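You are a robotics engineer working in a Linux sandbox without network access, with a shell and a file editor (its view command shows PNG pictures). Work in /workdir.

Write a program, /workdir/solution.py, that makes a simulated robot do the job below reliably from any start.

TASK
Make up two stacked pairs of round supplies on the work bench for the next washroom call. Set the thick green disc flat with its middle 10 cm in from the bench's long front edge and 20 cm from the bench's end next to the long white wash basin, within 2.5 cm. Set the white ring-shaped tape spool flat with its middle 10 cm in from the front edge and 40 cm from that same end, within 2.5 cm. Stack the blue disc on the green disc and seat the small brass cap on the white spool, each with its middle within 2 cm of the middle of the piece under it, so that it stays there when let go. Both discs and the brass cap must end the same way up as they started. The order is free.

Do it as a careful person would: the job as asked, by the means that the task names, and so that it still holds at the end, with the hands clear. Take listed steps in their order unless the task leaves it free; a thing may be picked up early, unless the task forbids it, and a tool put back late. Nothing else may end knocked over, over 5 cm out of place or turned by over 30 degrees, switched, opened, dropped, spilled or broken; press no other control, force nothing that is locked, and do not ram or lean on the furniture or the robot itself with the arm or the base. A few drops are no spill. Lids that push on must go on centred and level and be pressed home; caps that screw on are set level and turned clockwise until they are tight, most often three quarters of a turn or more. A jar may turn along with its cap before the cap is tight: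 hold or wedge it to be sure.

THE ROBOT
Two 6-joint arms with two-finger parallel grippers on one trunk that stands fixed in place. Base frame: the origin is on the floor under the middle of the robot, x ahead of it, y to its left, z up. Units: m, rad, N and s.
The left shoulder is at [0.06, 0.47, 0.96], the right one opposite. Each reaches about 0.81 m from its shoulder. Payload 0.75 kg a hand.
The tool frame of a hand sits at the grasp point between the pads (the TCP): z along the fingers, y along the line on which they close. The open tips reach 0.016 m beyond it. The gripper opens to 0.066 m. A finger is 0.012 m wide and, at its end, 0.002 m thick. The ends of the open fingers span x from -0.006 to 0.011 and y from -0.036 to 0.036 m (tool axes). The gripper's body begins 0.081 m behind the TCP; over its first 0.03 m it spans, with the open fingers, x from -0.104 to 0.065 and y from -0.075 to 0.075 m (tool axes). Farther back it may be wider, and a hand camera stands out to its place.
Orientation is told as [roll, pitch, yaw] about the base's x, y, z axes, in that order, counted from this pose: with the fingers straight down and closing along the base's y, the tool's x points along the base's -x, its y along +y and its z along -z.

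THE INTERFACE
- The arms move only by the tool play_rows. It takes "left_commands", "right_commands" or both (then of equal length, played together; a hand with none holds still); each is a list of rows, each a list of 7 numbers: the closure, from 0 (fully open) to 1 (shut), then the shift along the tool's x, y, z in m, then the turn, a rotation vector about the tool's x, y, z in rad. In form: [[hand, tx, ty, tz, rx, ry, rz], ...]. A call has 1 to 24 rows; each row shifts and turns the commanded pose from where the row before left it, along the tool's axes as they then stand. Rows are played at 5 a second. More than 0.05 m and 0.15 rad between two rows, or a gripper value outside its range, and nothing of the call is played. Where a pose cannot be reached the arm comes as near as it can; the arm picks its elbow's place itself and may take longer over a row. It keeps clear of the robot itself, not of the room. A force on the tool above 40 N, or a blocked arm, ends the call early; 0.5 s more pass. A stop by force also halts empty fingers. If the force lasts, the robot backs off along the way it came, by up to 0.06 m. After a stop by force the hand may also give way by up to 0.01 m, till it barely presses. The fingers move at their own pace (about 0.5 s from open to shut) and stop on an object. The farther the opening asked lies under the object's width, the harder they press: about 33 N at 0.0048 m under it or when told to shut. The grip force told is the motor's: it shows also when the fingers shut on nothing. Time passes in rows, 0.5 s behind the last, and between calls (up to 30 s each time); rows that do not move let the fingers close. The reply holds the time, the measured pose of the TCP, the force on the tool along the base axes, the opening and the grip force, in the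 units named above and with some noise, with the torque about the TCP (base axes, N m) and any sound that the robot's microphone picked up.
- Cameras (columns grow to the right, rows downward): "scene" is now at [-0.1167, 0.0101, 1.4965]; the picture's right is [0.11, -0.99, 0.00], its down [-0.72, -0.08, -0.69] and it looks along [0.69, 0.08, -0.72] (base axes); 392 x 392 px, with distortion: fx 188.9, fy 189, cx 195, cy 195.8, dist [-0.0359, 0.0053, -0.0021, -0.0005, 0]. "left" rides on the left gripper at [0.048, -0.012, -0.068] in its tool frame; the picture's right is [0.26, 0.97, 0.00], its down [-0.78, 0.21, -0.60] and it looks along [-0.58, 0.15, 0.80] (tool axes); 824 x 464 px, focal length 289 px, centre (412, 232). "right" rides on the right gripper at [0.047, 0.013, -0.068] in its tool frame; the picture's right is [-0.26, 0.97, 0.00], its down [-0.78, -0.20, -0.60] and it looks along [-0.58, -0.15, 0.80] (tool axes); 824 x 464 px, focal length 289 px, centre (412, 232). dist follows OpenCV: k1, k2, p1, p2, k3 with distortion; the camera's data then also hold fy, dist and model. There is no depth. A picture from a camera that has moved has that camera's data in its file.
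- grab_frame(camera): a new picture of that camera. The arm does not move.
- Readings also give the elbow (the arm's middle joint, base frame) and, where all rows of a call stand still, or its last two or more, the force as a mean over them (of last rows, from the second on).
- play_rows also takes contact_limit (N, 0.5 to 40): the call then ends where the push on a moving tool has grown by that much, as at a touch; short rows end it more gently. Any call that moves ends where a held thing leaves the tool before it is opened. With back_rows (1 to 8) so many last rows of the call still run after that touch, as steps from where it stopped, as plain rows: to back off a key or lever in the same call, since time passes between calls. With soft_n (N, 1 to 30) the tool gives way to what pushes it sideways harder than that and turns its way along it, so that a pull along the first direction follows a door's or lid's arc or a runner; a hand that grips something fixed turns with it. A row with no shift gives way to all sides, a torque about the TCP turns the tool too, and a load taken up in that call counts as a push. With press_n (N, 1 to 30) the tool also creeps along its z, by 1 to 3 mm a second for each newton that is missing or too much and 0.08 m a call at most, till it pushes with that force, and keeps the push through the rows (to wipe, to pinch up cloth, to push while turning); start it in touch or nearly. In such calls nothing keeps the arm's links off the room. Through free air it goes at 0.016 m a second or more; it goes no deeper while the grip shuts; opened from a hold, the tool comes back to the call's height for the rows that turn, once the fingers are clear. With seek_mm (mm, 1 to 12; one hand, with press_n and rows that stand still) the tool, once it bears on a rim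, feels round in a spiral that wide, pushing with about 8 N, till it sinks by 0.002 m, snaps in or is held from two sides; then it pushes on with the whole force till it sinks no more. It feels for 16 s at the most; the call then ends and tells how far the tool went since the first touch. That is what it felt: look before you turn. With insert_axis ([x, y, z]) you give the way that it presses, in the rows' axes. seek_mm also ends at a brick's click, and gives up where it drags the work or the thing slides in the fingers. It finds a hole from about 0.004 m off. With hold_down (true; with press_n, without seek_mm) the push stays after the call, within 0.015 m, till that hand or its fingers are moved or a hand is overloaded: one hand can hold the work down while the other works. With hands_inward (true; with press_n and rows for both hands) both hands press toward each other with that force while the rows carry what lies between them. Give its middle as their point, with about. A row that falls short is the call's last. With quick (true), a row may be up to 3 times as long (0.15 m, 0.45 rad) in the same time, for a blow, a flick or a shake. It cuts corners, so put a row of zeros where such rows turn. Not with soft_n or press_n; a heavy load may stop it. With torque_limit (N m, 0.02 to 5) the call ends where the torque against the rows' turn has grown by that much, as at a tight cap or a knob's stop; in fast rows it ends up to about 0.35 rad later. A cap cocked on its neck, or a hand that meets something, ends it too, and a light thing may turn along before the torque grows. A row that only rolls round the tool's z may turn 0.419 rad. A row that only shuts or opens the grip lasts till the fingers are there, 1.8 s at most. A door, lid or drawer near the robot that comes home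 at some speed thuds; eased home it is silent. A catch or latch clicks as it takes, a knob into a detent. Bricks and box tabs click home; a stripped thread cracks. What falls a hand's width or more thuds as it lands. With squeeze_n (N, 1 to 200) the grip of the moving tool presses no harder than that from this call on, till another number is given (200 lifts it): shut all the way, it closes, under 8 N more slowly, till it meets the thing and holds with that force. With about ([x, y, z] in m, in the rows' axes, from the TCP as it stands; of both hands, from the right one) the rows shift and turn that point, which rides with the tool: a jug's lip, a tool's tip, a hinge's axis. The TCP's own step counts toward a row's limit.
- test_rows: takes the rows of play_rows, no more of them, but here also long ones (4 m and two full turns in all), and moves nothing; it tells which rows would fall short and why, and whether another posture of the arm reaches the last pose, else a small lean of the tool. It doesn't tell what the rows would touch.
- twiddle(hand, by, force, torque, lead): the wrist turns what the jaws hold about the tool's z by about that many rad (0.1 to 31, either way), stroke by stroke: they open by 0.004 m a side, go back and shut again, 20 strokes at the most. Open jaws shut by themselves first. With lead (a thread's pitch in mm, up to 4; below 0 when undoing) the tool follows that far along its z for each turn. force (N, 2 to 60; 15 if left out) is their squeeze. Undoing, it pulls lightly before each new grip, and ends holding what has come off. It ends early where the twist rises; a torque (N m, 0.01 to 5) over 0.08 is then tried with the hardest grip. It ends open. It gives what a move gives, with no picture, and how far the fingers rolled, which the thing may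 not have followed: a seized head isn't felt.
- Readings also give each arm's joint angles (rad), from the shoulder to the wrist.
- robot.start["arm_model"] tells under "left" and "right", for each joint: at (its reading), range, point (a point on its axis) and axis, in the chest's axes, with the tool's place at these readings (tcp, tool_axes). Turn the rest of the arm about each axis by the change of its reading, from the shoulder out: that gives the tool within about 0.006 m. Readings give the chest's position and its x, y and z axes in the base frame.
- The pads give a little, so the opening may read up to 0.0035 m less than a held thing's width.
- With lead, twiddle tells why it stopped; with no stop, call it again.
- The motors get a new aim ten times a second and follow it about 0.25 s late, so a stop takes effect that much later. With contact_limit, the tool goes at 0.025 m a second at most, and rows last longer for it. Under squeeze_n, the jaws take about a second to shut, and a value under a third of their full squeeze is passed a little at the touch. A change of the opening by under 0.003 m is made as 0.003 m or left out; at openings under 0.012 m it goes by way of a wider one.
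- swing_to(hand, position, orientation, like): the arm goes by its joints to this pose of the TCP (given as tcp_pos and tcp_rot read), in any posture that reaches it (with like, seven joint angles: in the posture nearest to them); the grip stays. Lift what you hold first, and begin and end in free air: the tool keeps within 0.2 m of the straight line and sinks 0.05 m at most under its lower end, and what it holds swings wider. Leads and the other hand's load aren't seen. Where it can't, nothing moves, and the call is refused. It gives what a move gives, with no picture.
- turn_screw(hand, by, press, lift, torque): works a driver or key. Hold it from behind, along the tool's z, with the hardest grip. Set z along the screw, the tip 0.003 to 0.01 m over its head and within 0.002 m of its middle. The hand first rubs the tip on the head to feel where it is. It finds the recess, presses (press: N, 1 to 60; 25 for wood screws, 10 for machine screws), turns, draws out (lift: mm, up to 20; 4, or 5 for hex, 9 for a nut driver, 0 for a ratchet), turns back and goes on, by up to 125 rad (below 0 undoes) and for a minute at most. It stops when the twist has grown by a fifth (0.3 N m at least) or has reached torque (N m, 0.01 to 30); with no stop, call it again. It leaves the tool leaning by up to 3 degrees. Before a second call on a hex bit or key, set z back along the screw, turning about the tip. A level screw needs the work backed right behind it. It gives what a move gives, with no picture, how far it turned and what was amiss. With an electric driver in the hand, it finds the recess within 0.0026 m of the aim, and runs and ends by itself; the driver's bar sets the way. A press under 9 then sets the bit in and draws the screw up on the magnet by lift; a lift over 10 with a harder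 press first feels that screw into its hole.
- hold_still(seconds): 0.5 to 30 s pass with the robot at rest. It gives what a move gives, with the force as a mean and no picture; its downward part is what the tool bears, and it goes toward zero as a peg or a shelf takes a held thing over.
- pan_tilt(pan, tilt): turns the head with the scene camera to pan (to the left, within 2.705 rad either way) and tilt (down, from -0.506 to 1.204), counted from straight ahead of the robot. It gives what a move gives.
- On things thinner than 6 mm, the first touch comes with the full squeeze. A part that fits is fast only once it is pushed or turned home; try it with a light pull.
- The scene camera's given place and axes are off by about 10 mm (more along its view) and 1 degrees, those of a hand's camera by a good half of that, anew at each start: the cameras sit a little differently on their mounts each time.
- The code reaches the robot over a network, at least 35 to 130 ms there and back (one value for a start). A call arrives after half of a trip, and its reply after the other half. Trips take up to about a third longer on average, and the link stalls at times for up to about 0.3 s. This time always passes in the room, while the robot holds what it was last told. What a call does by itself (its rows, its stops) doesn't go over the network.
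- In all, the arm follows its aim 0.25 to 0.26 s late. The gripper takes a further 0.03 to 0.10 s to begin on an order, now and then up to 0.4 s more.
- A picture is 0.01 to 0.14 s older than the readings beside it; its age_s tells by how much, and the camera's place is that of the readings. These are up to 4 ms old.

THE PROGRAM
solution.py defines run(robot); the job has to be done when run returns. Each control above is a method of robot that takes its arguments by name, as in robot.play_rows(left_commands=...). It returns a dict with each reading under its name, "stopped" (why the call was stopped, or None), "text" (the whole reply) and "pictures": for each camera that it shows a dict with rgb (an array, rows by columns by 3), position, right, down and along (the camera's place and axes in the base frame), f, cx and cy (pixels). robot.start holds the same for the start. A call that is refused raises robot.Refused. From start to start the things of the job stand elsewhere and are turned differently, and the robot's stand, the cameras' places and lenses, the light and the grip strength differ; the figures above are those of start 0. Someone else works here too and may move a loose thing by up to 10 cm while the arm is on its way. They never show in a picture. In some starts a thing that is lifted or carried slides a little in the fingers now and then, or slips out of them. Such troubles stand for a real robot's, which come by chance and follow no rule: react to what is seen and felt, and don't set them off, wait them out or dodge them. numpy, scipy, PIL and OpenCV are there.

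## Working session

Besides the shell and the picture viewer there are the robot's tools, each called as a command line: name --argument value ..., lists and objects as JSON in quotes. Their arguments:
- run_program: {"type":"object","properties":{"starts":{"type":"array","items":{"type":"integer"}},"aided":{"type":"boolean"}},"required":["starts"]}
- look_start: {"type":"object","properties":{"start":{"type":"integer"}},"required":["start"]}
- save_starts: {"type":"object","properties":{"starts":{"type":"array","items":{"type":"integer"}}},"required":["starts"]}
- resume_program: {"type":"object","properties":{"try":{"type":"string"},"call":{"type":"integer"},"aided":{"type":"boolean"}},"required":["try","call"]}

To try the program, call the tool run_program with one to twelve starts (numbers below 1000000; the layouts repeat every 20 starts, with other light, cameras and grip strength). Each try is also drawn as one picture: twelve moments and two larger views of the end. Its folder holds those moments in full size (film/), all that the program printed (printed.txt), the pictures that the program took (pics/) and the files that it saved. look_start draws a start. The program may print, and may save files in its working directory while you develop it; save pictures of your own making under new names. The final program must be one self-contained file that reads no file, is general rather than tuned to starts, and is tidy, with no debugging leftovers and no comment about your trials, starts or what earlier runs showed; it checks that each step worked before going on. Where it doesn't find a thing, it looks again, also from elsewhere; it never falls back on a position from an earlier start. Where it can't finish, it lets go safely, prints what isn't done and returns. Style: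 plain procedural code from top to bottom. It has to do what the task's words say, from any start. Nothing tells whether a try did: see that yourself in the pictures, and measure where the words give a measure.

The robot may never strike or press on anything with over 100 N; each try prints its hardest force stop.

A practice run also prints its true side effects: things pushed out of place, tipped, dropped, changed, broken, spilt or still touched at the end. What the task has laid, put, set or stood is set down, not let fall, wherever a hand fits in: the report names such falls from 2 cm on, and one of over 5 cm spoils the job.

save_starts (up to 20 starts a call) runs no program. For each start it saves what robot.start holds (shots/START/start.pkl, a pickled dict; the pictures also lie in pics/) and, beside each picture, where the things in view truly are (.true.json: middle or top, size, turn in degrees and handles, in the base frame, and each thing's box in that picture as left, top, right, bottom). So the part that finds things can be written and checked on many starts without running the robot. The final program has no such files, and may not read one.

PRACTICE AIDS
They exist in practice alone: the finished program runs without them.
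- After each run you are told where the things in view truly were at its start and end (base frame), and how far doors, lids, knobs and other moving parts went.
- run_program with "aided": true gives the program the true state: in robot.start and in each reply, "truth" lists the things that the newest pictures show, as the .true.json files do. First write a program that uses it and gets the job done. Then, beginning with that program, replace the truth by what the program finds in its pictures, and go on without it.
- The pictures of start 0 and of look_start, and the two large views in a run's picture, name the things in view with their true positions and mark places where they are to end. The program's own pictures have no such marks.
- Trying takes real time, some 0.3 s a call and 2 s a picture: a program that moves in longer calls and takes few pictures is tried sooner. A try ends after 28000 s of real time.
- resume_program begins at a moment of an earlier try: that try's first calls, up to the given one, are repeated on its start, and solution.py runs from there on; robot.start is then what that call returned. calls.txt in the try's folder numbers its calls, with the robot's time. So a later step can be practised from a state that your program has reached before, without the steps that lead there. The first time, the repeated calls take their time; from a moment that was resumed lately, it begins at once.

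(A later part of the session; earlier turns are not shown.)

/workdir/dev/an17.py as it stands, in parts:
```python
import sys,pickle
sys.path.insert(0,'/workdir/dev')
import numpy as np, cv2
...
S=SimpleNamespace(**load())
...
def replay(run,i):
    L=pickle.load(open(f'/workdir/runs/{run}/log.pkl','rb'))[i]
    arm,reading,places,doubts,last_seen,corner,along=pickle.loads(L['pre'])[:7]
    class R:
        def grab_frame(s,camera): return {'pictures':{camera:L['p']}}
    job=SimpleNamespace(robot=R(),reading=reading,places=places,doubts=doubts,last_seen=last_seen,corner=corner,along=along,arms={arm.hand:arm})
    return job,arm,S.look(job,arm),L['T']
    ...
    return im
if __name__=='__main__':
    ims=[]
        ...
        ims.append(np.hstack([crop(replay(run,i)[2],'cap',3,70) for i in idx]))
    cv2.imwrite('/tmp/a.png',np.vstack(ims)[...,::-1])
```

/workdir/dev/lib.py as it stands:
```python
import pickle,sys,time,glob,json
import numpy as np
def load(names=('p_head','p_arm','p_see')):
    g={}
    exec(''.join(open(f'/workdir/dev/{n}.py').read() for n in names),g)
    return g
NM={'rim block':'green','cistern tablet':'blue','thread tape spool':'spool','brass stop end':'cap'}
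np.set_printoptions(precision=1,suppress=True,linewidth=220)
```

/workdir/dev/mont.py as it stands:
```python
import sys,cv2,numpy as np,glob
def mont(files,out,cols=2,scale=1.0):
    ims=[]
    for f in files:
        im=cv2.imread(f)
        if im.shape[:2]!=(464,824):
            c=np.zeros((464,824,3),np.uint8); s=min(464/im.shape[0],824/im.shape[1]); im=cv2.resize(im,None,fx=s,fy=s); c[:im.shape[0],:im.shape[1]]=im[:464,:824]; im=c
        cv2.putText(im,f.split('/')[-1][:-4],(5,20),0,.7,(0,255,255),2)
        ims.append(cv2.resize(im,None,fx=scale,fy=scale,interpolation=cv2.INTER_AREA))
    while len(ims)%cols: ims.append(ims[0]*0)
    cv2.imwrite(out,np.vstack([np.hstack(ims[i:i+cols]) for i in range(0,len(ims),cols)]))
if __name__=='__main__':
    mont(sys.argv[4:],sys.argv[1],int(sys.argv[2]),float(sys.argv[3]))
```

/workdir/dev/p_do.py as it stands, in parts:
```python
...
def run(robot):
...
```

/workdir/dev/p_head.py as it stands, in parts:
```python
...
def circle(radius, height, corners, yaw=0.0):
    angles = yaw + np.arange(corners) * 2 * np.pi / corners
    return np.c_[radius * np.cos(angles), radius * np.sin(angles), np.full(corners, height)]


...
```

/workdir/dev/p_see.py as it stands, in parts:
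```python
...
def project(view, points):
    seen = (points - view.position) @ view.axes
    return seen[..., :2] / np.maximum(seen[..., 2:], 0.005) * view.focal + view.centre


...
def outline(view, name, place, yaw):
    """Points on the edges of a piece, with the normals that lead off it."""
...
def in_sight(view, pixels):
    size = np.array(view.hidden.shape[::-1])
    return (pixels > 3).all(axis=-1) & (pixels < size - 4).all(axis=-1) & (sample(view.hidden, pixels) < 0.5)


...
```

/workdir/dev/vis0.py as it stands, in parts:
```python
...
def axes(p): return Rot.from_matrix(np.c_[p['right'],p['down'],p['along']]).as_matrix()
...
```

```bash
cd /workdir; grep -v "opening\|dq \[" runs/010_start1/trace.txt | cut -c1-230 | sed -n '141,260p' | grep -v " trim err"
```

```text
        LOOK 37 l tw [ 1.1 -3.6 -4.7] eye 1.00  |cap [609  85 881][ 5  1 -1] 0.84 d1 |blue [ 609 -106  881][ 6 -1 -1] 0.97 d6 |spool [609  85 860][4 1 0] 0.86 d3 |green [ 608 -116  858][ 7 -3 -2] 0.85 d6 held_at [10.7 -0.1 22.7]
  260.2 move l [604.7  88.3 893.8] TOUCH [ 0.3 -1.1 -7. ] err [ 0.3 -1.1  3.9] elb 0.93 F [-0.3, -0.3, 6.7] op 0.019  
        relax [ 0.5 -0.3 -0.2] [6.5, -6.4, 1.1] 
  264.3 move l [600.2  90.8 925.4]  err [-0.9  1.  -5.4] elb 0.93 F [8.0, -7.6, -4.7] op 0.0421  
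  266.1 move l [581.2 104.4 962.3]  err [ 1.   0.7 -3.4] elb 1.04 F [21.9, -15.9, 0.8] op 0.0421  
        LOOK 38 l tw [ 1.  -3.6 -4.7] eye 1.00  |cap [610  83 873][ 5  0 -2] 0.86 d4 |blue [ 608 -104  881][ 5  1 -1] 0.90 d8 |green [ 608 -115  858][ 7 -2 -2] 0.85 d8
PLAN None
  272.9 move l [ 360.  380. 1120.]  err [-4.8  2.3  3.9] elb 1.76 F [10.6, -4.8, 4.8] op 0.066  
  276.8 move r [ 565.1 -142.3  987.1]  err [ 2.6  0.3 -2.6] elb 1.19 F [-18.7, -12.2, -3.5] op 0.0658  
        LOOK 39 r tw [ 1.3 -0.7 -1.2] eye 0.99  |cap [610  86 870][ 5  3 -5] 0.97 d8 |blue [ 606 -106  880][ 3 -1 -2] 0.99 d4 |spool [608  81 858][ 3 -3 -2] 0.78 d8 |green [ 605 -115  858][ 4 -2 -2] 0.81 d4
  281.8 move r [ 360. -380. 1120.]  err [0.5 0.6 1.3] elb 1.77 F [11.4, 5.4, 7.1] op 0.0658  
  285.8 move l [567.5 114.1 985.2]  err [-1.   1.9  1.6] elb 1.07 F [-17.9, 12.8, -4.4] op 0.066  
        LOOK 40 l tw [ 0.9 -3.6 -4.8] eye 1.00  |cap [614  81 869][ 9 -2 -6] 0.81 d5 |blue [ 609 -104  881][ 6  1 -1] 0.96 d8 |green [ 608 -114  859][ 7 -1 -1] 0.81 d9
PRINT Note: the white spool is not where it was.
  292.5 move l [ 400.  240. 1100.]  err [-0.4  2.5 -2.1] elb 1.58 F [12.6, -7.6, 5.4] op 0.066  
        LOOK 41 l tw [ 0.7 -2.4 -5.8] eye 1.00  |cap [616  84 872][11  1 -3] 0.95 d10 |blue [ 611 -102  882][8 3 0] 0.94 d12 |spool [606  92 859][ 1  8 -1] 0.60 d10 |green [ 611 -111  859][10  2 -1] 0.82 d12
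  295.4 move l [ 360.  380. 1120.]  err [-3.6 -0.1 -0.3] elb 1.77 F [10.9, -4.6, 6.1] op 0.066  
  298.0 move r [ 420. -220. 1060.]  err [ 0.1 -4.5 -0.5] elb 1.59 F [-8.4, -8.1, -3.6] op 0.0658  
        LOOK 42 r tw [ 1.3 -0.8 -1.1] eye 0.99  |blue [ 606 -107  882][ 3 -2  0] 0.99 d8 |spool [609  81 858][ 4 -3 -2] 0.71 d12 |green [ 607 -115  858][ 6 -2 -2] 0.86 d9
PLAN None
  301.3 move r [ 564.6 -142.6  986.8]  err [-2.3  2.  -2.6] elb 1.21 F [-18.7, -11.1, -3.3] op 0.0658  
        LOOK 43 r tw [ 1.3 -1.  -0.9] eye 0.99  |cap [610  87 870][ 5  4 -5] 0.99 d8 |blue [ 606 -106  881][ 3 -1 -1] 0.99 d4 |spool [607  82 858][ 2 -2 -2] 0.67 d8 |green [ 606 -115  859][ 5 -2 -1] 0.88 d4
  306.0 move r [ 360. -380. 1120.]  err [-1.8 -1.3  2.6] elb 1.76 F [12.4, 5.3, 7.3] op 0.0658  
  310.1 move l [565.9 111.2 984.1]  err [-0.6 -0.8 -2.9] elb 1.08 F [-18.9, 13.3, -4.8] op 0.066  
        LOOK 44 l tw [ 1.  -3.4 -5.1] eye 1.00  |cap [614  81 869][ 9 -2 -6] 0.80 d5 |blue [ 608 -105  881][ 5  0 -1] 0.92 d8 |green [ 606 -114  859][ 5 -1 -1] 0.82 d8
PRINT Note: the white spool is not where it was.
  316.6 move l [ 400.  240. 1100.]  err [ 0.1  1.9 -1.6] elb 1.57 F [12.3, -8.8, 4.7] op 0.066  
        LOOK 45 l tw [ 0.6 -2.  -5.8] eye 1.00  |cap [627  77 859][ 22  -6 -16] 0.95 d10 |blue [ 609 -101  881][ 6  4 -1] 0.94 d12 |green [ 608 -109  860][7 4 0] 0.81 d12
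  319.4 move l [ 360.  380. 1120.]  err [-3.8  3.8  0.2] elb 1.77 F [11.2, -5.2, 5.4] op 0.066  
  322.1 move r [ 420. -220. 1060.]  err [ 0.5 -0.1 -1. ] elb 1.57 F [-10.7, -10.7, -6.5] op 0.0658  
        LOOK 46 r tw [ 1.4 -0.8 -1. ] eye 0.99  |blue [ 606 -107  881][ 3 -2 -1] 1.00 d8 |spool [609  82 858][ 4 -2 -2] 0.71 d12 |green [ 607 -114  857][ 6 -1 -3] 0.84 d9
PLAN ('cap', 'left', array([627. ,  76.8, 859.5]), array([608.8,  82.4, 872.7]), 'spool', 'tilt 35 yaw -35 -35 cost 2.6')
  325.4 move r [ 360. -380. 1120.]  err [-0.9 -0.7 -0.6] elb 1.78 F [11.5, 4.6, 7.9] op 0.0658  
  330.1 move l [598.7  96.4 949.6]  err [-2.5 -4.9  1.4] elb 0.89 F [-20.9, 15.3, -4.0] op 0.066  
        LOOK 47 l tw [ 1.  -3.3 -4.7] eye 1.00  |cap [610  84 873][ 5  1 -2] 0.77 d4 |blue [ 609 -104  881][ 6  1 -1] 0.99 d6 |green [ 608 -115  858][ 7 -2 -2] 0.83 d7
PLAN None
  338.4 move l [ 360.  380. 1120.]  err [ 1.3 -2.2 -0.3] elb 1.74 F [9.3, -4.0, 4.2] op 0.0421  
  342.3 move r [ 565.7 -142.4  987. ]  err [ 1.5  0.8 -0.7] elb 1.19 F [-18.3, -12.9, -3.8] op 0.0658  
        LOOK 48 r tw [ 1.3 -0.7 -1.2] eye 0.99  |cap [611  86 870][ 6  3 -5] 0.98 d8 |blue [ 606 -106  880][ 3 -1 -2] 0.99 d4 |spool [608  82 858][ 3 -2 -2] 0.79 d8 |green [ 605 -115  858][ 4 -2 -2] 0.78 d4
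  346.9 move r [ 360. -380. 1120.]  err [ 0.5 -0.1  1.3] elb 1.76 F [12.0, 4.6, 7.6] op 0.0658  
  351.0 move l [566.5 111.  983.8]  err [-0.9 -3.   5.2] elb 1.06 F [-18.1, 12.9, -2.8] op 0.0421  
        LOOK 49 l tw [ 1.1 -3.4 -4.6] eye 1.00  |cap [614  82 869][ 9 -1 -6] 0.81 d5 |blue [ 610 -104  880][ 7  1 -2] 0.98 d8 |green [ 608 -112  859][ 7  1 -1] 0.83 d8
PRINT Note: the white spool is not where it was.
  357.9 move l [ 400.  240. 1100.]  err [ 2.8  1.4 -5.3] elb 1.58 F [12.7, -8.0, 4.2] op 0.064  
        LOOK 50 l tw [ 0.6 -2.2 -5.8] eye 1.00  |cap [614  85 872][ 9  2 -3] 0.95 d10 |blue [ 610 -102  881][ 7  3 -1] 0.99 d12 |spool [604  92 860][-1  8  0] 0.67 d10 |green [ 609 -111  859][ 8  2 -1] 0.83 d12
  360.8 move l [ 360.  380. 1120.]  err [-0.8  3.1 -0.1] elb 1.77 F [11.1, -4.4, 6.0] op 0.064  
  363.4 move r [ 420. -220. 1060.]  err [-1.4  1.3 -0.2] elb 1.58 F [-9.6, -10.2, -5.5] op 0.0658  
        LOOK 51 r tw [ 1.4 -0.7 -1. ] eye 0.99  |blue [ 606 -107  882][ 3 -2  0] 0.99 d8 |spool [609  83 858][ 4 -1 -2] 0.71 d12 |green [ 606 -115  859][ 5 -2 -1] 0.85 d9
PLAN None
  366.8 move r [ 563.8 -142.4  987.7]  err [1.  1.1 1.1] elb 1.20 F [-18.3, -11.6, -2.6] op 0.0658  
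        LOOK 52 r tw [ 1.3 -0.8 -1.1] eye 0.99  |cap [611  86 870][ 6  3 -5] 0.97 d8 |blue [ 606 -106  881][ 3 -1 -1] 0.99 d4 |spool [608  82 858][ 3 -2 -2] 0.62 d8 |green [ 605 -115  858][ 4 -2 -2] 0.80 d4
  371.5 move r [ 360. -380. 1120.]  err [-0.6 -0.4 -0.8] elb 1.77 F [11.4, 4.8, 7.0] op 0.0658  
  375.6 move l [566.4 111.3 983.9]  err [-0.3 -2.6  3.4] elb 1.07 F [-18.6, 14.2, -4.9] op 0.064  
        LOOK 53 l tw [ 1.  -3.3 -5. ] eye 1.00  |cap [614  82 869][ 9 -1 -6] 0.79 d5 |blue [ 609 -104  881][ 6  1 -1] 0.97 d8 |green [ 607 -113  859][ 6  0 -1] 0.82 d8
PRINT Note: the white spool is not where it was.
  382.3 move l [ 400.  240. 1100.]  err [ 0.5  0.  -3.1] elb 1.57 F [13.1, -7.9, 5.8] op 0.064  
        LOOK 54 l tw [ 0.6 -2.2 -5.9] eye 1.00  |cap [628  77 860][ 23  -6 -15] 0.95 d10 |blue [ 610 -102  881][ 7  3 -1] 0.95 d12 |green [ 610 -110  860][9 3 0] 0.82 d12
  385.0 move l [ 360.  380. 1120.]  err [-1.5  0.1  0.4] elb 1.76 F [10.6, -4.5, 6.0] op 0.064  
  387.6 move r [ 420. -220. 1060.]  err [ 0.7 -3.9  0.1] elb 1.58 F [-12.0, -10.0, -5.7] op 0.0658  
        LOOK 55 r tw [ 1.3 -0.8 -1.1] eye 0.99  |blue [ 606 -107  882][ 3 -2  0] 0.99 d8 |spool [609  82 858][ 4 -2 -2] 0.72 d12 |green [ 607 -115  858][ 6 -2 -2] 0.86 d9
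PLAN ('cap', 'left', array([627.5,  77. , 860.2]), array([609.2,  82.2, 872.8]), 'spool', 'tilt 35 yaw -35 -35 cost 2.7')
  391.1 move r [ 360. -380. 1120.]  err [ 1.5 -3.1  1.8] elb 1.75 F [11.0, 4.9, 6.8] op 0.0658  
  395.8 move l [599.3  96.6 950.3]  err [-0.3 -2.8  3.5] elb 0.88 F [-22.4, 16.0, -3.6] op 0.064  
        LOOK 56 l tw [ 1.1 -3.3 -4.8] eye 1.00  |blue [ 609 -104  881][ 6  1 -1] 0.98 d6 |green [ 608 -115  858][ 7 -2 -2] 0.83 d7
PRINT Note: the brass cap is not where it was.
  404.9 move l [ 400.  240. 1100.]  err [ 2.4 -1.5  0.8] elb 1.56 F [12.3, -8.2, 5.5] op 0.064  
        LOOK 57 l tw [ 0.7 -2.1 -5.8] eye 1.00  |cap [613  85 872][ 8  2 -3] 0.96 d10 |blue [ 609 -101  881][ 6  4 -1] 0.98 d12 |spool [604  93 859][-1  9 -1] 0.70 d10 |green [ 608 -109  860][7 4 0] 0.79 d12
  407.8 move l [ 360.  380. 1120.]  err [1.1 0.6 1. ] elb 1.76 F [11.3, -5.0, 6.1] op 0.064  
  410.5 move r [ 420. -220. 1060.]  err [-1.9  2.2  1.6] elb 1.57 F [-10.4, -11.6, -6.1] op 0.0658  
        LOOK 58 r tw [ 1.4 -0.5 -1.1] eye 0.99  |blue [ 605 -107  881][ 2 -2 -1] 0.99 d8 |spool [608  82 858][ 3 -2 -2] 0.73 d12 |green [ 606 -115  858][ 5 -2 -2] 0.85 d9
PLAN None
  413.6 move r [ 563.  -142.9  987.3]  err [ 2.2  0.3 -1. ] elb 1.21 F [-17.9, -10.6, -3.6] op 0.0658  
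        LOOK 59 r tw [ 1.4 -0.9 -1.1] eye 0.99  |cap [610  86 870][ 5  3 -5] 0.98 d8 |blue [ 606 -106  881][ 3 -1 -1] 0.99 d4 |spool [608  82 858][ 3 -2 -2] 0.76 d8 |green [ 606 -115  858][ 5 -2 -2] 0.81 d4
  418.2 move r [ 360. -380. 1120.]  err [ 0.7 -2.5 -3. ] elb 1.77 F [11.7, 5.3, 5.0] op 0.0658  
  422.4 move l [566.3 111.1 983.9]  err [-0.1 -0.4  8.1] elb 1.08 F [-18.2, 13.1, -5.4] op 0.064  
        LOOK 60 l tw [ 1.1 -3.3 -4.8] eye 1.00  |cap [613  82 869][ 8 -1 -6] 0.81 d5 |blue [ 608 -104  881][ 5  1 -1] 0.96 d8 |green [ 607 -112  859][ 6  1 -1] 0.82 d8
PRINT Note: the white spool is not where it was.
  429.1 move l [ 400.  240. 1100.]  err [ 3.5  0.5 -3.3] elb 1.57 F [12.0, -7.6, 5.3] op 0.064  
        LOOK 61 l tw [ 0.7 -2.1 -5.8] eye 1.00  |cap [626  77 860][ 21  -6 -15] 0.90 d10 |blue [ 609 -101  881][ 6  4 -1] 0.99 d12 |green [ 608 -110  859][ 7  3 -1] 0.82 d12
  431.9 move l [ 360.  380. 1120.]  err [-3.8  1.6  0.1] elb 1.77 F [5.5, -3.2, 2.3] op 0.064  
  434.7 move r [ 420. -220. 1060.]  err [-0.1 -0.3  1. ] elb 1.58 F [-7.2, -7.9, -3.5] op 0.0658  
        LOOK 62 r tw [ 1.4 -0.6 -1.1] eye 0.99  |blue [ 606 -107  882][ 3 -2  0] 1.00 d8 |spool [609  82 858][ 4 -2 -2] 0.74 d12 |green [ 606 -115  858][ 5 -2 -2] 0.85 d9
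PLAN ('cap', 'left', array([625.9,  77.2, 860.3]), array([608.7,  81.8, 872.7]), 'spool', 'tilt 35 yaw -35 -35 cost 2.5')
  438.3 move r [ 360. -380. 1120.]  err [ 0.6 -2.3  0.6] elb 1.77 F [8.2, 4.4, 3.2] op 0.0658  
  442.7 move l [597.6  96.8 950.3]  err [-1. -0.  3.] elb 0.91 F [-21.5, 15.5, -4.8] op 0.064  
        LOOK 63 l tw [ 1.1 -3.3 -4.6] eye 1.00  |cap [610  84 873][ 5  1 -2] 0.78 d4 |blue [ 609 -104  881][ 6  1 -1] 0.98 d7 |spool [610  85 860][5 1 0] 0.80 d4 |green [ 609 -115  857][ 8 -2 -3] 0.83 d7
PLAN None
  450.7 move l [ 360.  380. 1120.]  err [-1.2 -1.5 -5.1] elb 1.76 F [10.5, -4.4, 5.9] op 0.0421  
  454.6 move r [ 566.1 -142.3  986.6]  err [ 0.9 -2.  -1.4] elb 1.21 F [-18.0, -12.7, -4.0] op 0.0658  
        LOOK 64 r tw [ 1.3 -0.7 -1.2] eye 0.99  |cap [611  86 870][ 6  3 -5] 0.99 d8 |blue [ 606 -106  880][ 3 -1 -2] 0.99 d4 |spool [608  82 858][ 3 -2 -2] 0.78 d8 |green [ 606 -115  858][ 5 -2 -2] 0.80 d4
  459.2 move r [ 360. -380. 1120.]  err [-1.3 -1.6  0.2] elb 1.77 F [11.5, 4.3, 6.4] op 0.0658  
  463.3 move l [568.  114.4 985.2]  err [-0.1 -2.3  2.4] elb 1.07 F [-18.3, 14.4, -4.2] op 0.0421  
        LOOK 65 l tw [ 1.1 -3.4 -4.6] eye 1.00  |cap [614  81 869][ 9 -2 -6] 0.83 d5 |blue [ 609 -104  880][ 6  1 -2] 0.97 d8 |green [ 608 -113  858][ 7  0 -2] 0.82 d9
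PRINT Note: the white spool is not where it was.
  470.5 move l [ 400.  240. 1100.]  err [ 2.5 -0.1 -4.8] elb 1.57 F [13.3, -8.5, 5.5] op 0.064  
        LOOK 66 l tw [ 0.7 -2.1 -5.8] eye 1.00  |cap [627  77 860][ 22  -6 -15] 0.93 d10 |blue [ 610 -102  881][ 7  3 -1] 0.96 d12 |green [ 609 -110  859][ 8  3 -1] 0.83 d12
  473.4 move l [ 360.  380. 1120.]  err [-1.6  2.2 -0.7] elb 1.77 F [11.2, -4.4, 6.5] op 0.064  
  476.1 move r [ 420. -220. 1060.]  err [-1.1  0.4  1. ] elb 1.58 F [-11.2, -9.3, -5.9] op 0.0658  
        LOOK 67 r tw [ 1.4 -0.7 -1.1] eye 0.99  |blue [ 606 -107  882][ 3 -2  0] 1.00 d8 |green [ 606 -115  858][ 5 -2 -2] 0.85 d9
  479.5 move r [ 360. -380. 1120.]  err [ 0.6 -2.1  1.7] elb 1.76 F [11.7, 4.3, 7.3] op 0.0658  
  483.2 move l [ 440.  100. 1040.]  err [0.  1.9 5.8] elb 1.18 F [-12.1, 13.9, -9.2] op 0.064  
        LOOK 68 l tw [ 0.7 -1.7 -5.8] eye 1.00  |cap [617  87 872][12  4 -3] 0.95 d9 |blue [ 612 -100  882][9 5 0] 0.78 d11 |spool [605  90 860][0 6 0] 0.69 d8 |green [ 609 -107  862][8 6 2] 0.81 d10
PLAN None
  487.2 move l [ 360.  380. 1120.]  err [ 0.9 -2.7 -1.1] elb 1.77 F [11.2, -4.4, 5.7] op 0.064  
  491.1 move r [ 566.9 -135.3  990.9]  err [ 1.2  2.8 -1.7] elb 1.15 F [-19.3, -12.8, -5.1] op 0.0658  
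        LOOK 69 r tw [ 1.4 -0.8 -1. ] eye 0.99  |cap [610  86 870][ 5  3 -5] 0.97 d8 |blue [ 606 -106  881][ 3 -1 -1] 0.99 d4 |spool [608  82 858][ 3 -2 -2] 0.66 d8 |green [ 606 -115  859][ 5 -2 -1] 0.74 d4
  496.1 move r [ 360. -380. 1120.]  err [ 1.  -1.8  0.2] elb 1.76 F [12.0, 5.4, 7.3] op 0.0658  
  500.2 move l [566.2 111.7 983.8]  err [ 0.9 -7.1  4.5] elb 1.07 F [-17.8, 13.8, -4.0] op 0.064  
        LOOK 70 l tw [ 1.1 -3.4 -4.8] eye 1.00  |cap [614  82 869][ 9 -1 -6] 0.79 d5 |blue [ 609 -104  881][ 6  1 -1] 0.97 d7 |green [ 607 -112  859][ 6  1 -1] 0.83 d8
PRINT Note: the white spool is not where it was.
  507.0 move l [ 400.  240. 1100.]  err [ 3.5  0.5 -2.3] elb 1.56 F [13.4, -9.2, 5.7] op 0.064  
        LOOK 71 l tw [ 0.7 -2.2 -5.9] eye 1.00  |cap [614  85 872][ 9  2 -3] 0.94 d10 |blue [ 609 -101  881][ 6  4 -1] 0.99 d12 |spool [604  92 859][-1  8 -1] 0.67 d10 |green [ 609 -110  859][ 8  3 -1] 0.83 d12
  509.9 move l [ 360.  380. 1120.]  err [-1.9  4.6  0.3] elb 1.76 F [5.6, -2.7, 1.6] op 0.064  
  512.5 move r [ 420. -220. 1060.]  err [ 0.3 -2.3  1.9] elb 1.57 F [-10.8, -10.3, -5.8] op 0.0658  
        LOOK 72 r tw [ 1.3 -0.6 -1.1] eye 0.99  |blue [ 605 -108  881][ 2 -3 -1] 1.00 d8 |spool [609  82 858][ 4 -2 -2] 0.74 d12 |green [ 606 -115  858][ 5 -2 -2] 0.86 d9
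PLAN None
```

```bash
cd /workdir; cat >> dev/an17.py <<'E'
E
cat > dev/show.py <<'E'
import sys
sys.path.insert(0,'/workdir/dev')
from an17 import *
def tile(run,i,name,Z=4,H=50):
    job,arm,v,T=replay(run,i)
    pl=v.found[name].place if name in v.found else job.last_seen[name]
    c=S.project(v,pl+S.UP*.008).astype(int)
    def cut(im): return cv2.resize(cv2.copyMakeBorder(im,H+200,H+200,H+200,H+200,cv2.BORDER_CONSTANT)[c[1]+200:c[1]+200+2*H,c[0]+200:c[0]+200+2*H],None,fx=Z,fy=Z,interpolation=cv2.INTER_CUBIC)
    im=cut(v.picture['rgb'])
    m=cut(cv2.cvtColor(np.clip(v.maps[name]*(200 if name=='spool' else 400),0,255).astype(np.uint8),cv2.COLOR_GRAY2RGB))
    for n,f in v.found.items():
        for p in S.project(v,S.outline(v,n,f.place,f.yaw)[0]):
            q=(p-c+H+.5)*Z
            cv2.circle(m,(int(q[0]),int(q[1])),1,(255,0,255) if n=='cap' else (255,0,0),-1)
    cv2.putText(im,'%s %d'%(run,i),(3,14),0,.5,(255,255,0))
    return np.vstack([im,m])
if __name__=='__main__':
    name=sys.argv[1];H=int(sys.argv[2])
    ts=[tile(a.split(':')[0],int(a.split(':')[1]),name,max(1,200//H),H) for a in sys.argv[3:]]
    cv2.imwrite('/tmp/a.png',np.hstack(ts)[...,::-1])
E
python3 dev/show.py spool 50 010_start1:38 010_start1:40 010_start1:45 010_start1:56
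```

```text
(no output)
```

View /tmp/a.png

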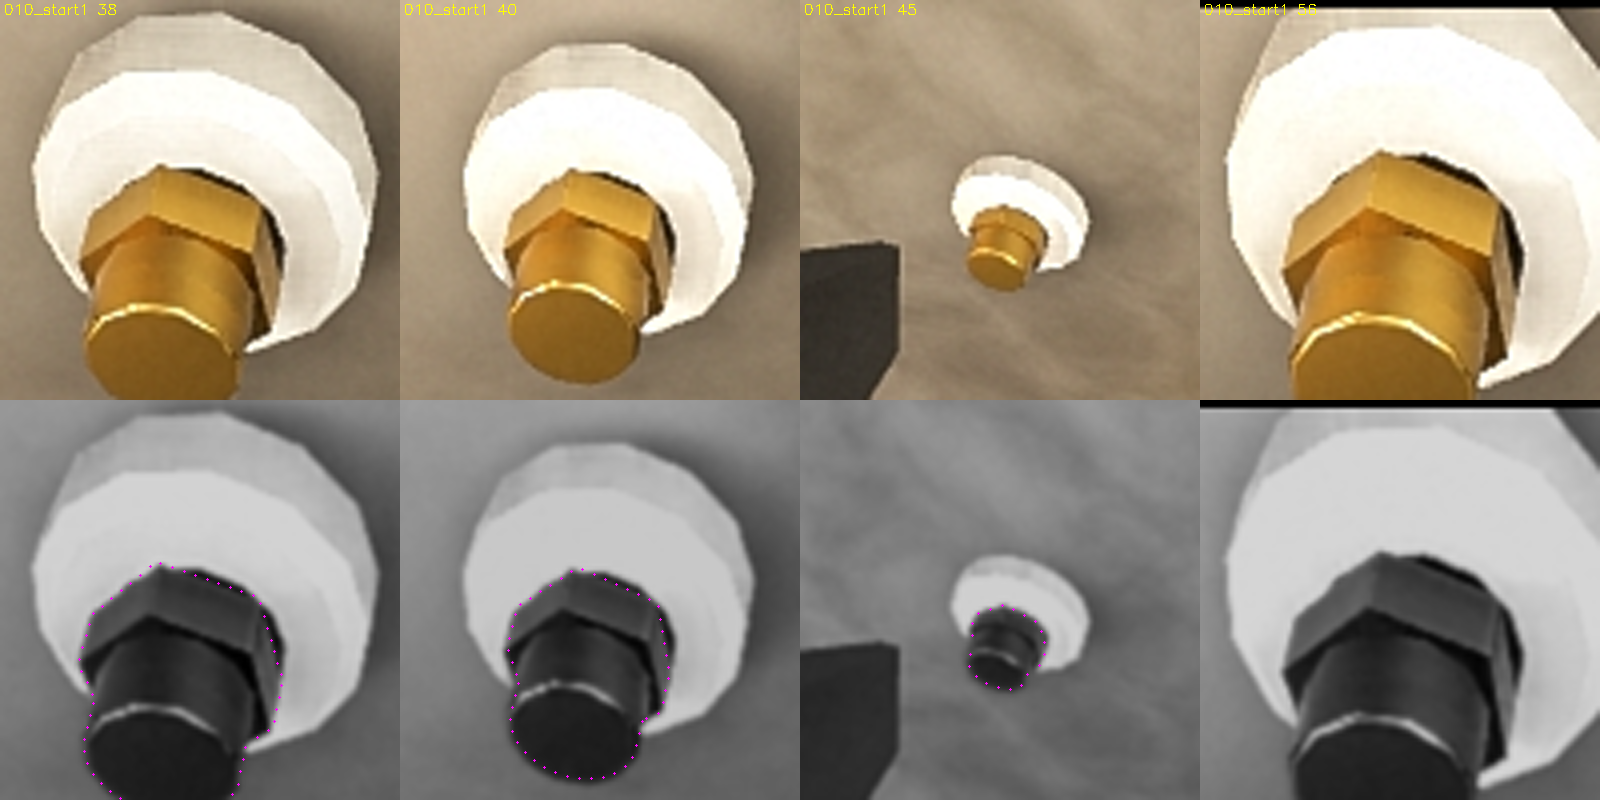

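```bash
cd /workdir; cat > dev/evalsee.py <<'E'
# detection over logged views: misses (piece in sight but not found) and wrong finds
import sys,pickle,glob
sys.path.insert(0,'/workdir/dev')
import numpy as np,lib,cv2
from types import SimpleNamespace
from multiprocessing import Pool
cv2.setNumThreads(1)
G=lib.load();S=SimpleNamespace(**G)
def one(run):
    out=[]
    for i,L in enumerate(pickle.load(open(run+'/log.pkl','rb'))):
        arm,reading,places,doubts,last_seen,corner,along=pickle.loads(L['pre'])[:7]
        class R:
            def grab_frame(s,camera): return {'pictures':{camera:L['p']}}
        job=SimpleNamespace(robot=R(),reading=reading,places=places,doubts=doubts,last_seen=last_seen,corner=corner,along=along,arms={arm.hand:arm})
        tv=G['take_view'];box={}
        def take_view(job,arm):
            v=tv(job,arm);box['h']=v.hidden.copy();return v
        G['take_view']=take_view
        v=G['look'](job,arm);G['take_view']=tv;T=L['T'];v.hidden=box['h']
        errs=[f.place-T[n] for n,f in v.found.items() if n in T and np.linalg.norm(f.place-T[n])<.02]
        off=np.median(errs,axis=0) if errs else np.zeros(3)
        for n in S.PIECES:
            if n in T:
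                vis=S.in_sight(v,S.project(v,S.outline(v,n,T[n]+off,0)[0])).mean();d=np.linalg.norm(T[n]-v.position)
                if (T[n]-v.position)@v.axes[:,2]<.03: vis=0
            else: vis,d=0,9
            f=v.found.get(n)
            out.append((run[5:],i,n,vis,d,arm.held,None if f is None else (f.place-T[n] if n in T else np.full(3,9.)),f and f.score,off))
    return out
if __name__=='__main__':
    runs=[r[:-8] for a in sys.argv[1:] for r in sorted(glob.glob('runs/'+a+'/log.pkl'))]
    with Pool(2) as p: rows=sum(p.map(one,runs,1),[])
    pickle.dump(rows,open('/tmp/rows.pkl','wb'))
    for n in S.PIECES:
        for lo,hi in((0,.22),(.22,.5)):
            r=[x for x in rows if x[2]==n and x[3]>.6 and lo<x[4]<hi]
            miss=[x for x in r if x[6] is None]
            sc=[x[7] for x in r if x[6] is not None]
            print(n,hi,len(r),'miss',len(miss),'score pct',np.round(np.percentile(sc,[1,10,50])*100),' '.join('%s:%d%s'%(x[0][4:].replace('start',''),x[1],'h' if x[5]==n else '') for x in miss[:40]))
    for x in rows:
        if x[6] is not None and np.linalg.norm(x[6]-x[8])>.012: print('WRONG',x[0],x[1],x[2],'vis %.2f d %.2f'%x[3:5],x[5],x[6]*1e3,'%.2f'%x[7])
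E
time python3 dev/evalsee.py '009*' '010*'
```

```text
cap 0.22 126 miss 3 score pct [67. 78. 88.] 0:35 1:56 4:34
cap 0.5 101 miss 0 score pct [79. 86. 94.] 
blue 0.22 167 miss 1 score pct [76. 85. 96.] 3:13h
blue 0.5 111 miss 10 score pct [72. 87. 97.] 8:35 10:28 3:37 5:23 7:22 7:23 7:25 7:26 9:27 9:31
spool 0.22 172 miss 19 score pct [71. 79. 91.] 0:12 0:35 1:35 1:38 1:40 1:44 1:47 1:49 1:53 1:56 1:60 1:65 1:70 1:74 2:13h 3:19h 4:11 4:34 6:24
spool 0.5 113 miss 13 score pct [59. 67. 98.] 0:33 0:36 0:37 1:45 1:54 1:61 1:66 4:32 4:33 4:35 4:36 4:37 6:34
green 0.22 158 miss 5 score pct [70. 77. 90.] 11:12 0:30 2:21 4:37 5:21
green 0.5 140 miss 21 score pct [74. 81. 86.] 11:38 8:35 1:20 10:15 10:28 2:23 3:37 3:38 4:18 5:23 6:19 6:20 7:13 7:22 7:23 7:25 7:26 9:18 9:27 9:28 9:31
WRONG 009_start11 32 cap vis 0.17 d 0.38 blue [ 20.6  99.5 -18. ] 0.76
WRONG 009_start11 33 cap vis 1.00 d 0.42 None [ 2.9 24.1 -4.8] 0.93
WRONG 009_start8 9 cap vis 0.48 d 0.24 blue [12.2 19.6 -2. ] 0.80
WRONG 010_start0 7 cap vis 0.50 d 0.37 green [17.3 55.5 -6.8] 0.82
WRONG 010_start0 8 cap vis 0.56 d 0.37 green [14.8 53.2 -5.5] 0.79
WRONG 010_start0 9 cap vis 1.00 d 0.40 None [ 7.5 19.4 -3.9] 0.94
WRONG 010_start0 9 spool vis 0.93 d 0.55 None [  3.4 -12.9   3.2] 0.89
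WRONG 010_start0 33 cap vis 1.00 d 0.25 None [ 8.4 11.5 -3.4] 0.98
WRONG 010_start0 34 cap vis 1.00 d 0.22 None [10.4 14.2 -1.7] 0.89
WRONG 010_start0 36 cap vis 1.00 d 0.25 blue [ 8.3 15.2 -1.4] 0.83
WRONG 010_start0 37 cap vis 1.00 d 0.25 blue [ 9.4 15.5 -1.4] 0.82
WRONG 010_start0 38 cap vis 1.00 d 0.29 None [ 7.4 14.4 -3. ] 0.92
WRONG 010_start0 39 cap vis 1.00 d 0.31 None [ 6.  12.2 -4.7] 0.96
WRONG 010_start1 45 cap vis 1.00 d 0.43 None [ 22.   -6.2 -15.5] 0.95
WRONG 010_start1 54 cap vis 1.00 d 0.43 None [ 22.5  -6.  -14.8] 0.95
WRONG 010_start1 61 cap vis 1.00 d 0.42 None [ 20.9  -5.8 -14.7] 0.90
WRONG 010_start1 66 cap vis 1.00 d 0.42 None [ 22.   -5.9 -14.7] 0.93
WRONG 010_start4 9 cap vis 0.84 d 0.46 None [17.  52.4 -4.9] 0.79
WRONG 010_start9 12 cap vis 0.68 d 0.34 green [ 3.6 16.6  2. ] 0.84
WRONG 010_start9 25 cap vis 0.97 d 0.34 blue [ 1.8 16.   3.5] 0.87
WRONG 010_start9 26 cap vis 1.00 d 0.38 None [ 4.8 13.4  3. ] 0.95
real	3m10.159s
user	5m43.632s
sys	0m4.214s
```

```bash
cd /workdir; python3 dev/show.py spool 100 010_start0:12 010_start0:35 010_start2:13 010_start3:19; cp /tmp/a.png /tmp/b.png;  python3 dev/show.py spool 100 010_start4:11 010_start4:34 010_start6:24 010_start1:35; python3 dev/mont.py /tmp/c.png 1 0.8 /tmp/b.png /tmp/a.png; grep -n "LOOK 1[123] \|LOOK 3[456] " runs/010_start0/trace.txt | cut -c1-250;  grep -n "LOOK 1[012] \|LOOK 3[2345] " runs/010_start4/trace.txt | cut -c1-250
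```

```text
46:        LOOK 11 l tw [ 2.  -3.2  1.9] eye 0.98  |spool [596 424 867][4 3 7] 0.81 d3
51:        LOOK 12 l tw [ 2.  -3.1  2. ] eye 0.98 
58:        LOOK 13 l tw [ 2.4 -1.2  1.6] eye 0.98  |cap [580 266 865][-2 -2  5] 0.93 d9 |blue [614  74 866][-1  0  6] 0.93 d10 |spool [591 418 865][-1 -3  5] 0.99 d9 |green [600 -62 866][-1  1  6] 0.96 d11
149:        LOOK 34 r tw [ 2.1  1.3 -3.1] eye 1.00  |cap [617 150 873][10 14 -2] 0.89 d8 |blue [552  19 862][1 2 2] 0.95 d2 |spool [605 136 862][-1 -1  2] 0.72 d9 |green [601 -61 862][0 2 2] 0.94 d3
151:        LOOK 35 r tw [ 1.9  1.6 -3. ] eye 1.00  |blue [553  19 861][2 2 1] 0.87 d2 |green [606 -62 860][5 1 0] 0.78 d3
157:        LOOK 36 r tw [ 2.2  0.9 -3.7] eye 1.00  |blue [601 -63 896][1 1 3] 0.84 d1 |cap [615 151 874][ 8 15 -1] 0.83 d8 |green [602 -62 862][1 1 2] 0.82 d2 held_at [ 9.7  0.1 18.3]
48:        LOOK 10 l tw [-2.6  0.6  2. ] eye 0.99  |cap [583 308 858][ 0 -3 -2] 0.95 d5 |spool [565 415 859][ 2 -3 -1] 0.95 d3
52:        LOOK 11 l tw [-2.6  0.7  2.7] eye 0.99  |cap [586 307 858][ 3 -4 -2] 0.95 d4
59:        LOOK 12 l tw [-3.1  0.6  1. ] eye 0.99  |cap [588 311 861][5 0 1] 0.97 d9 |blue [620  27 864][3 3 4] 0.90 d10 |spool [567 417 863][ 4 -1  3] 0.99 d9 |green [610 -55 862][5 3 2] 0.97 d11
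143:        LOOK 32 r tw [-2.9  0.5 -0.6] eye 1.00  |cap [613 152 882][6 9 7] 0.93 d9 |blue [557  29 871][ 1  2 11] 0.98 d4 |green [605 -56 872][ 0  2 12] 0.98 d4
146:        LOOK 33 r tw [-3.   0.6 -0.8] eye 1.00  |cap [612 151 882][5 8 7] 0.93 d8 |blue [557  29 870][ 1  2 10] 0.98 d3 |green [605 -55 870][ 0  3 10] 0.97 d3
148:        LOOK 34 r tw [-3.   0.6 -0.7] eye 1.00  |blue [558  30 870][ 2  3 10] 0.95 d2 |green [607 -55 870][ 2  3 10] 0.89 d3
154:        LOOK 35 r tw [-2.9  1.  -1.1] eye 1.00  |blue [606 -62 904][ 3  0 10] 0.86 d1 |cap [613 150 883][6 7 8] 0.85 d8 |green [607 -58 871][ 2  0 11] 0.86 d3 held_at [ 9.3 -0.2 19.8]Traceback (most recent call last):
  File "/workdir/dev/show.py", line 19, in <module>
    ts=[tile(a.split(':')[0],int(a.split(':')[1]),name,max(1,200//H),H) for a in sys.argv[3:]]
        ~~~~^^^^^^^^^^^^^^^^^^^^^^^^^^^^^^^^^^^^^^^^^^^^^^^^^^^^^^^^^^^
  File "/workdir/dev/show.py", line 9, in tile
    im=cut(v.picture['rgb'])
  File "/workdir/dev/show.py", line 8, in cut
    def cut(im): return cv2.resize(cv2.copyMakeBorder(im,H+200,H+200,H+200,H+200,cv2.BORDER_CONSTANT)[c[1]+200:c[1]+200+2*H,c[0]+200:c[0]+200+2*H],None,fx=Z,fy=Z,interpolation=cv2.INTER_CUBIC)
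                        ~~~~~~~~~~^^^^^^^^^^^^^^^^^^^^^^^^^^^^^^^^^^^^^^^^^^^^^^^^^^^^^^^^^^^^^^^^^^^^^^^^^^^^^^^^^^^^^^^^^^^^^^^^^^^^^^^^^^^^^^^^^^^^^^^^^^^^^^^^^^^^^^^^^^^^^^^^^^^^^^^^^^^^^^
cv2.error: OpenCV(4.12.0) /io/opencv/modules/imgproc/src/resize.cpp:4208: error: (-215:Assertion failed) !ssize.empty() in function 'resize'
```

View /tmp/c.png

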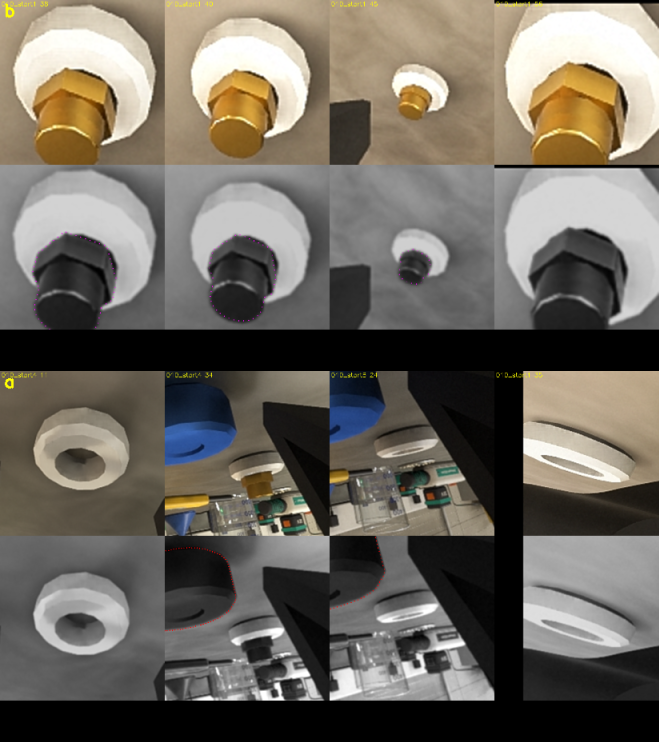

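```bash
cd /workdir; sed -i 's/pl=v.found\[name\].place if name in v.found else job.last_seen\[name\]/pl=v.found[name].place if name in v.found else T[name]/' dev/show.py; python3 dev/show.py spool 100 010_start0:12 010_start0:11 010_start2:13 010_start3:19; cp /tmp/a.png /tmp/b.png;  python3 dev/show.py green 100 010_start0:30 010_start2:21 010_start4:37 010_start5:21; python3 dev/mont.py /tmp/c.png 1 1.6 /tmp/b.png /tmp/a.png
```

```text
(no output)
```

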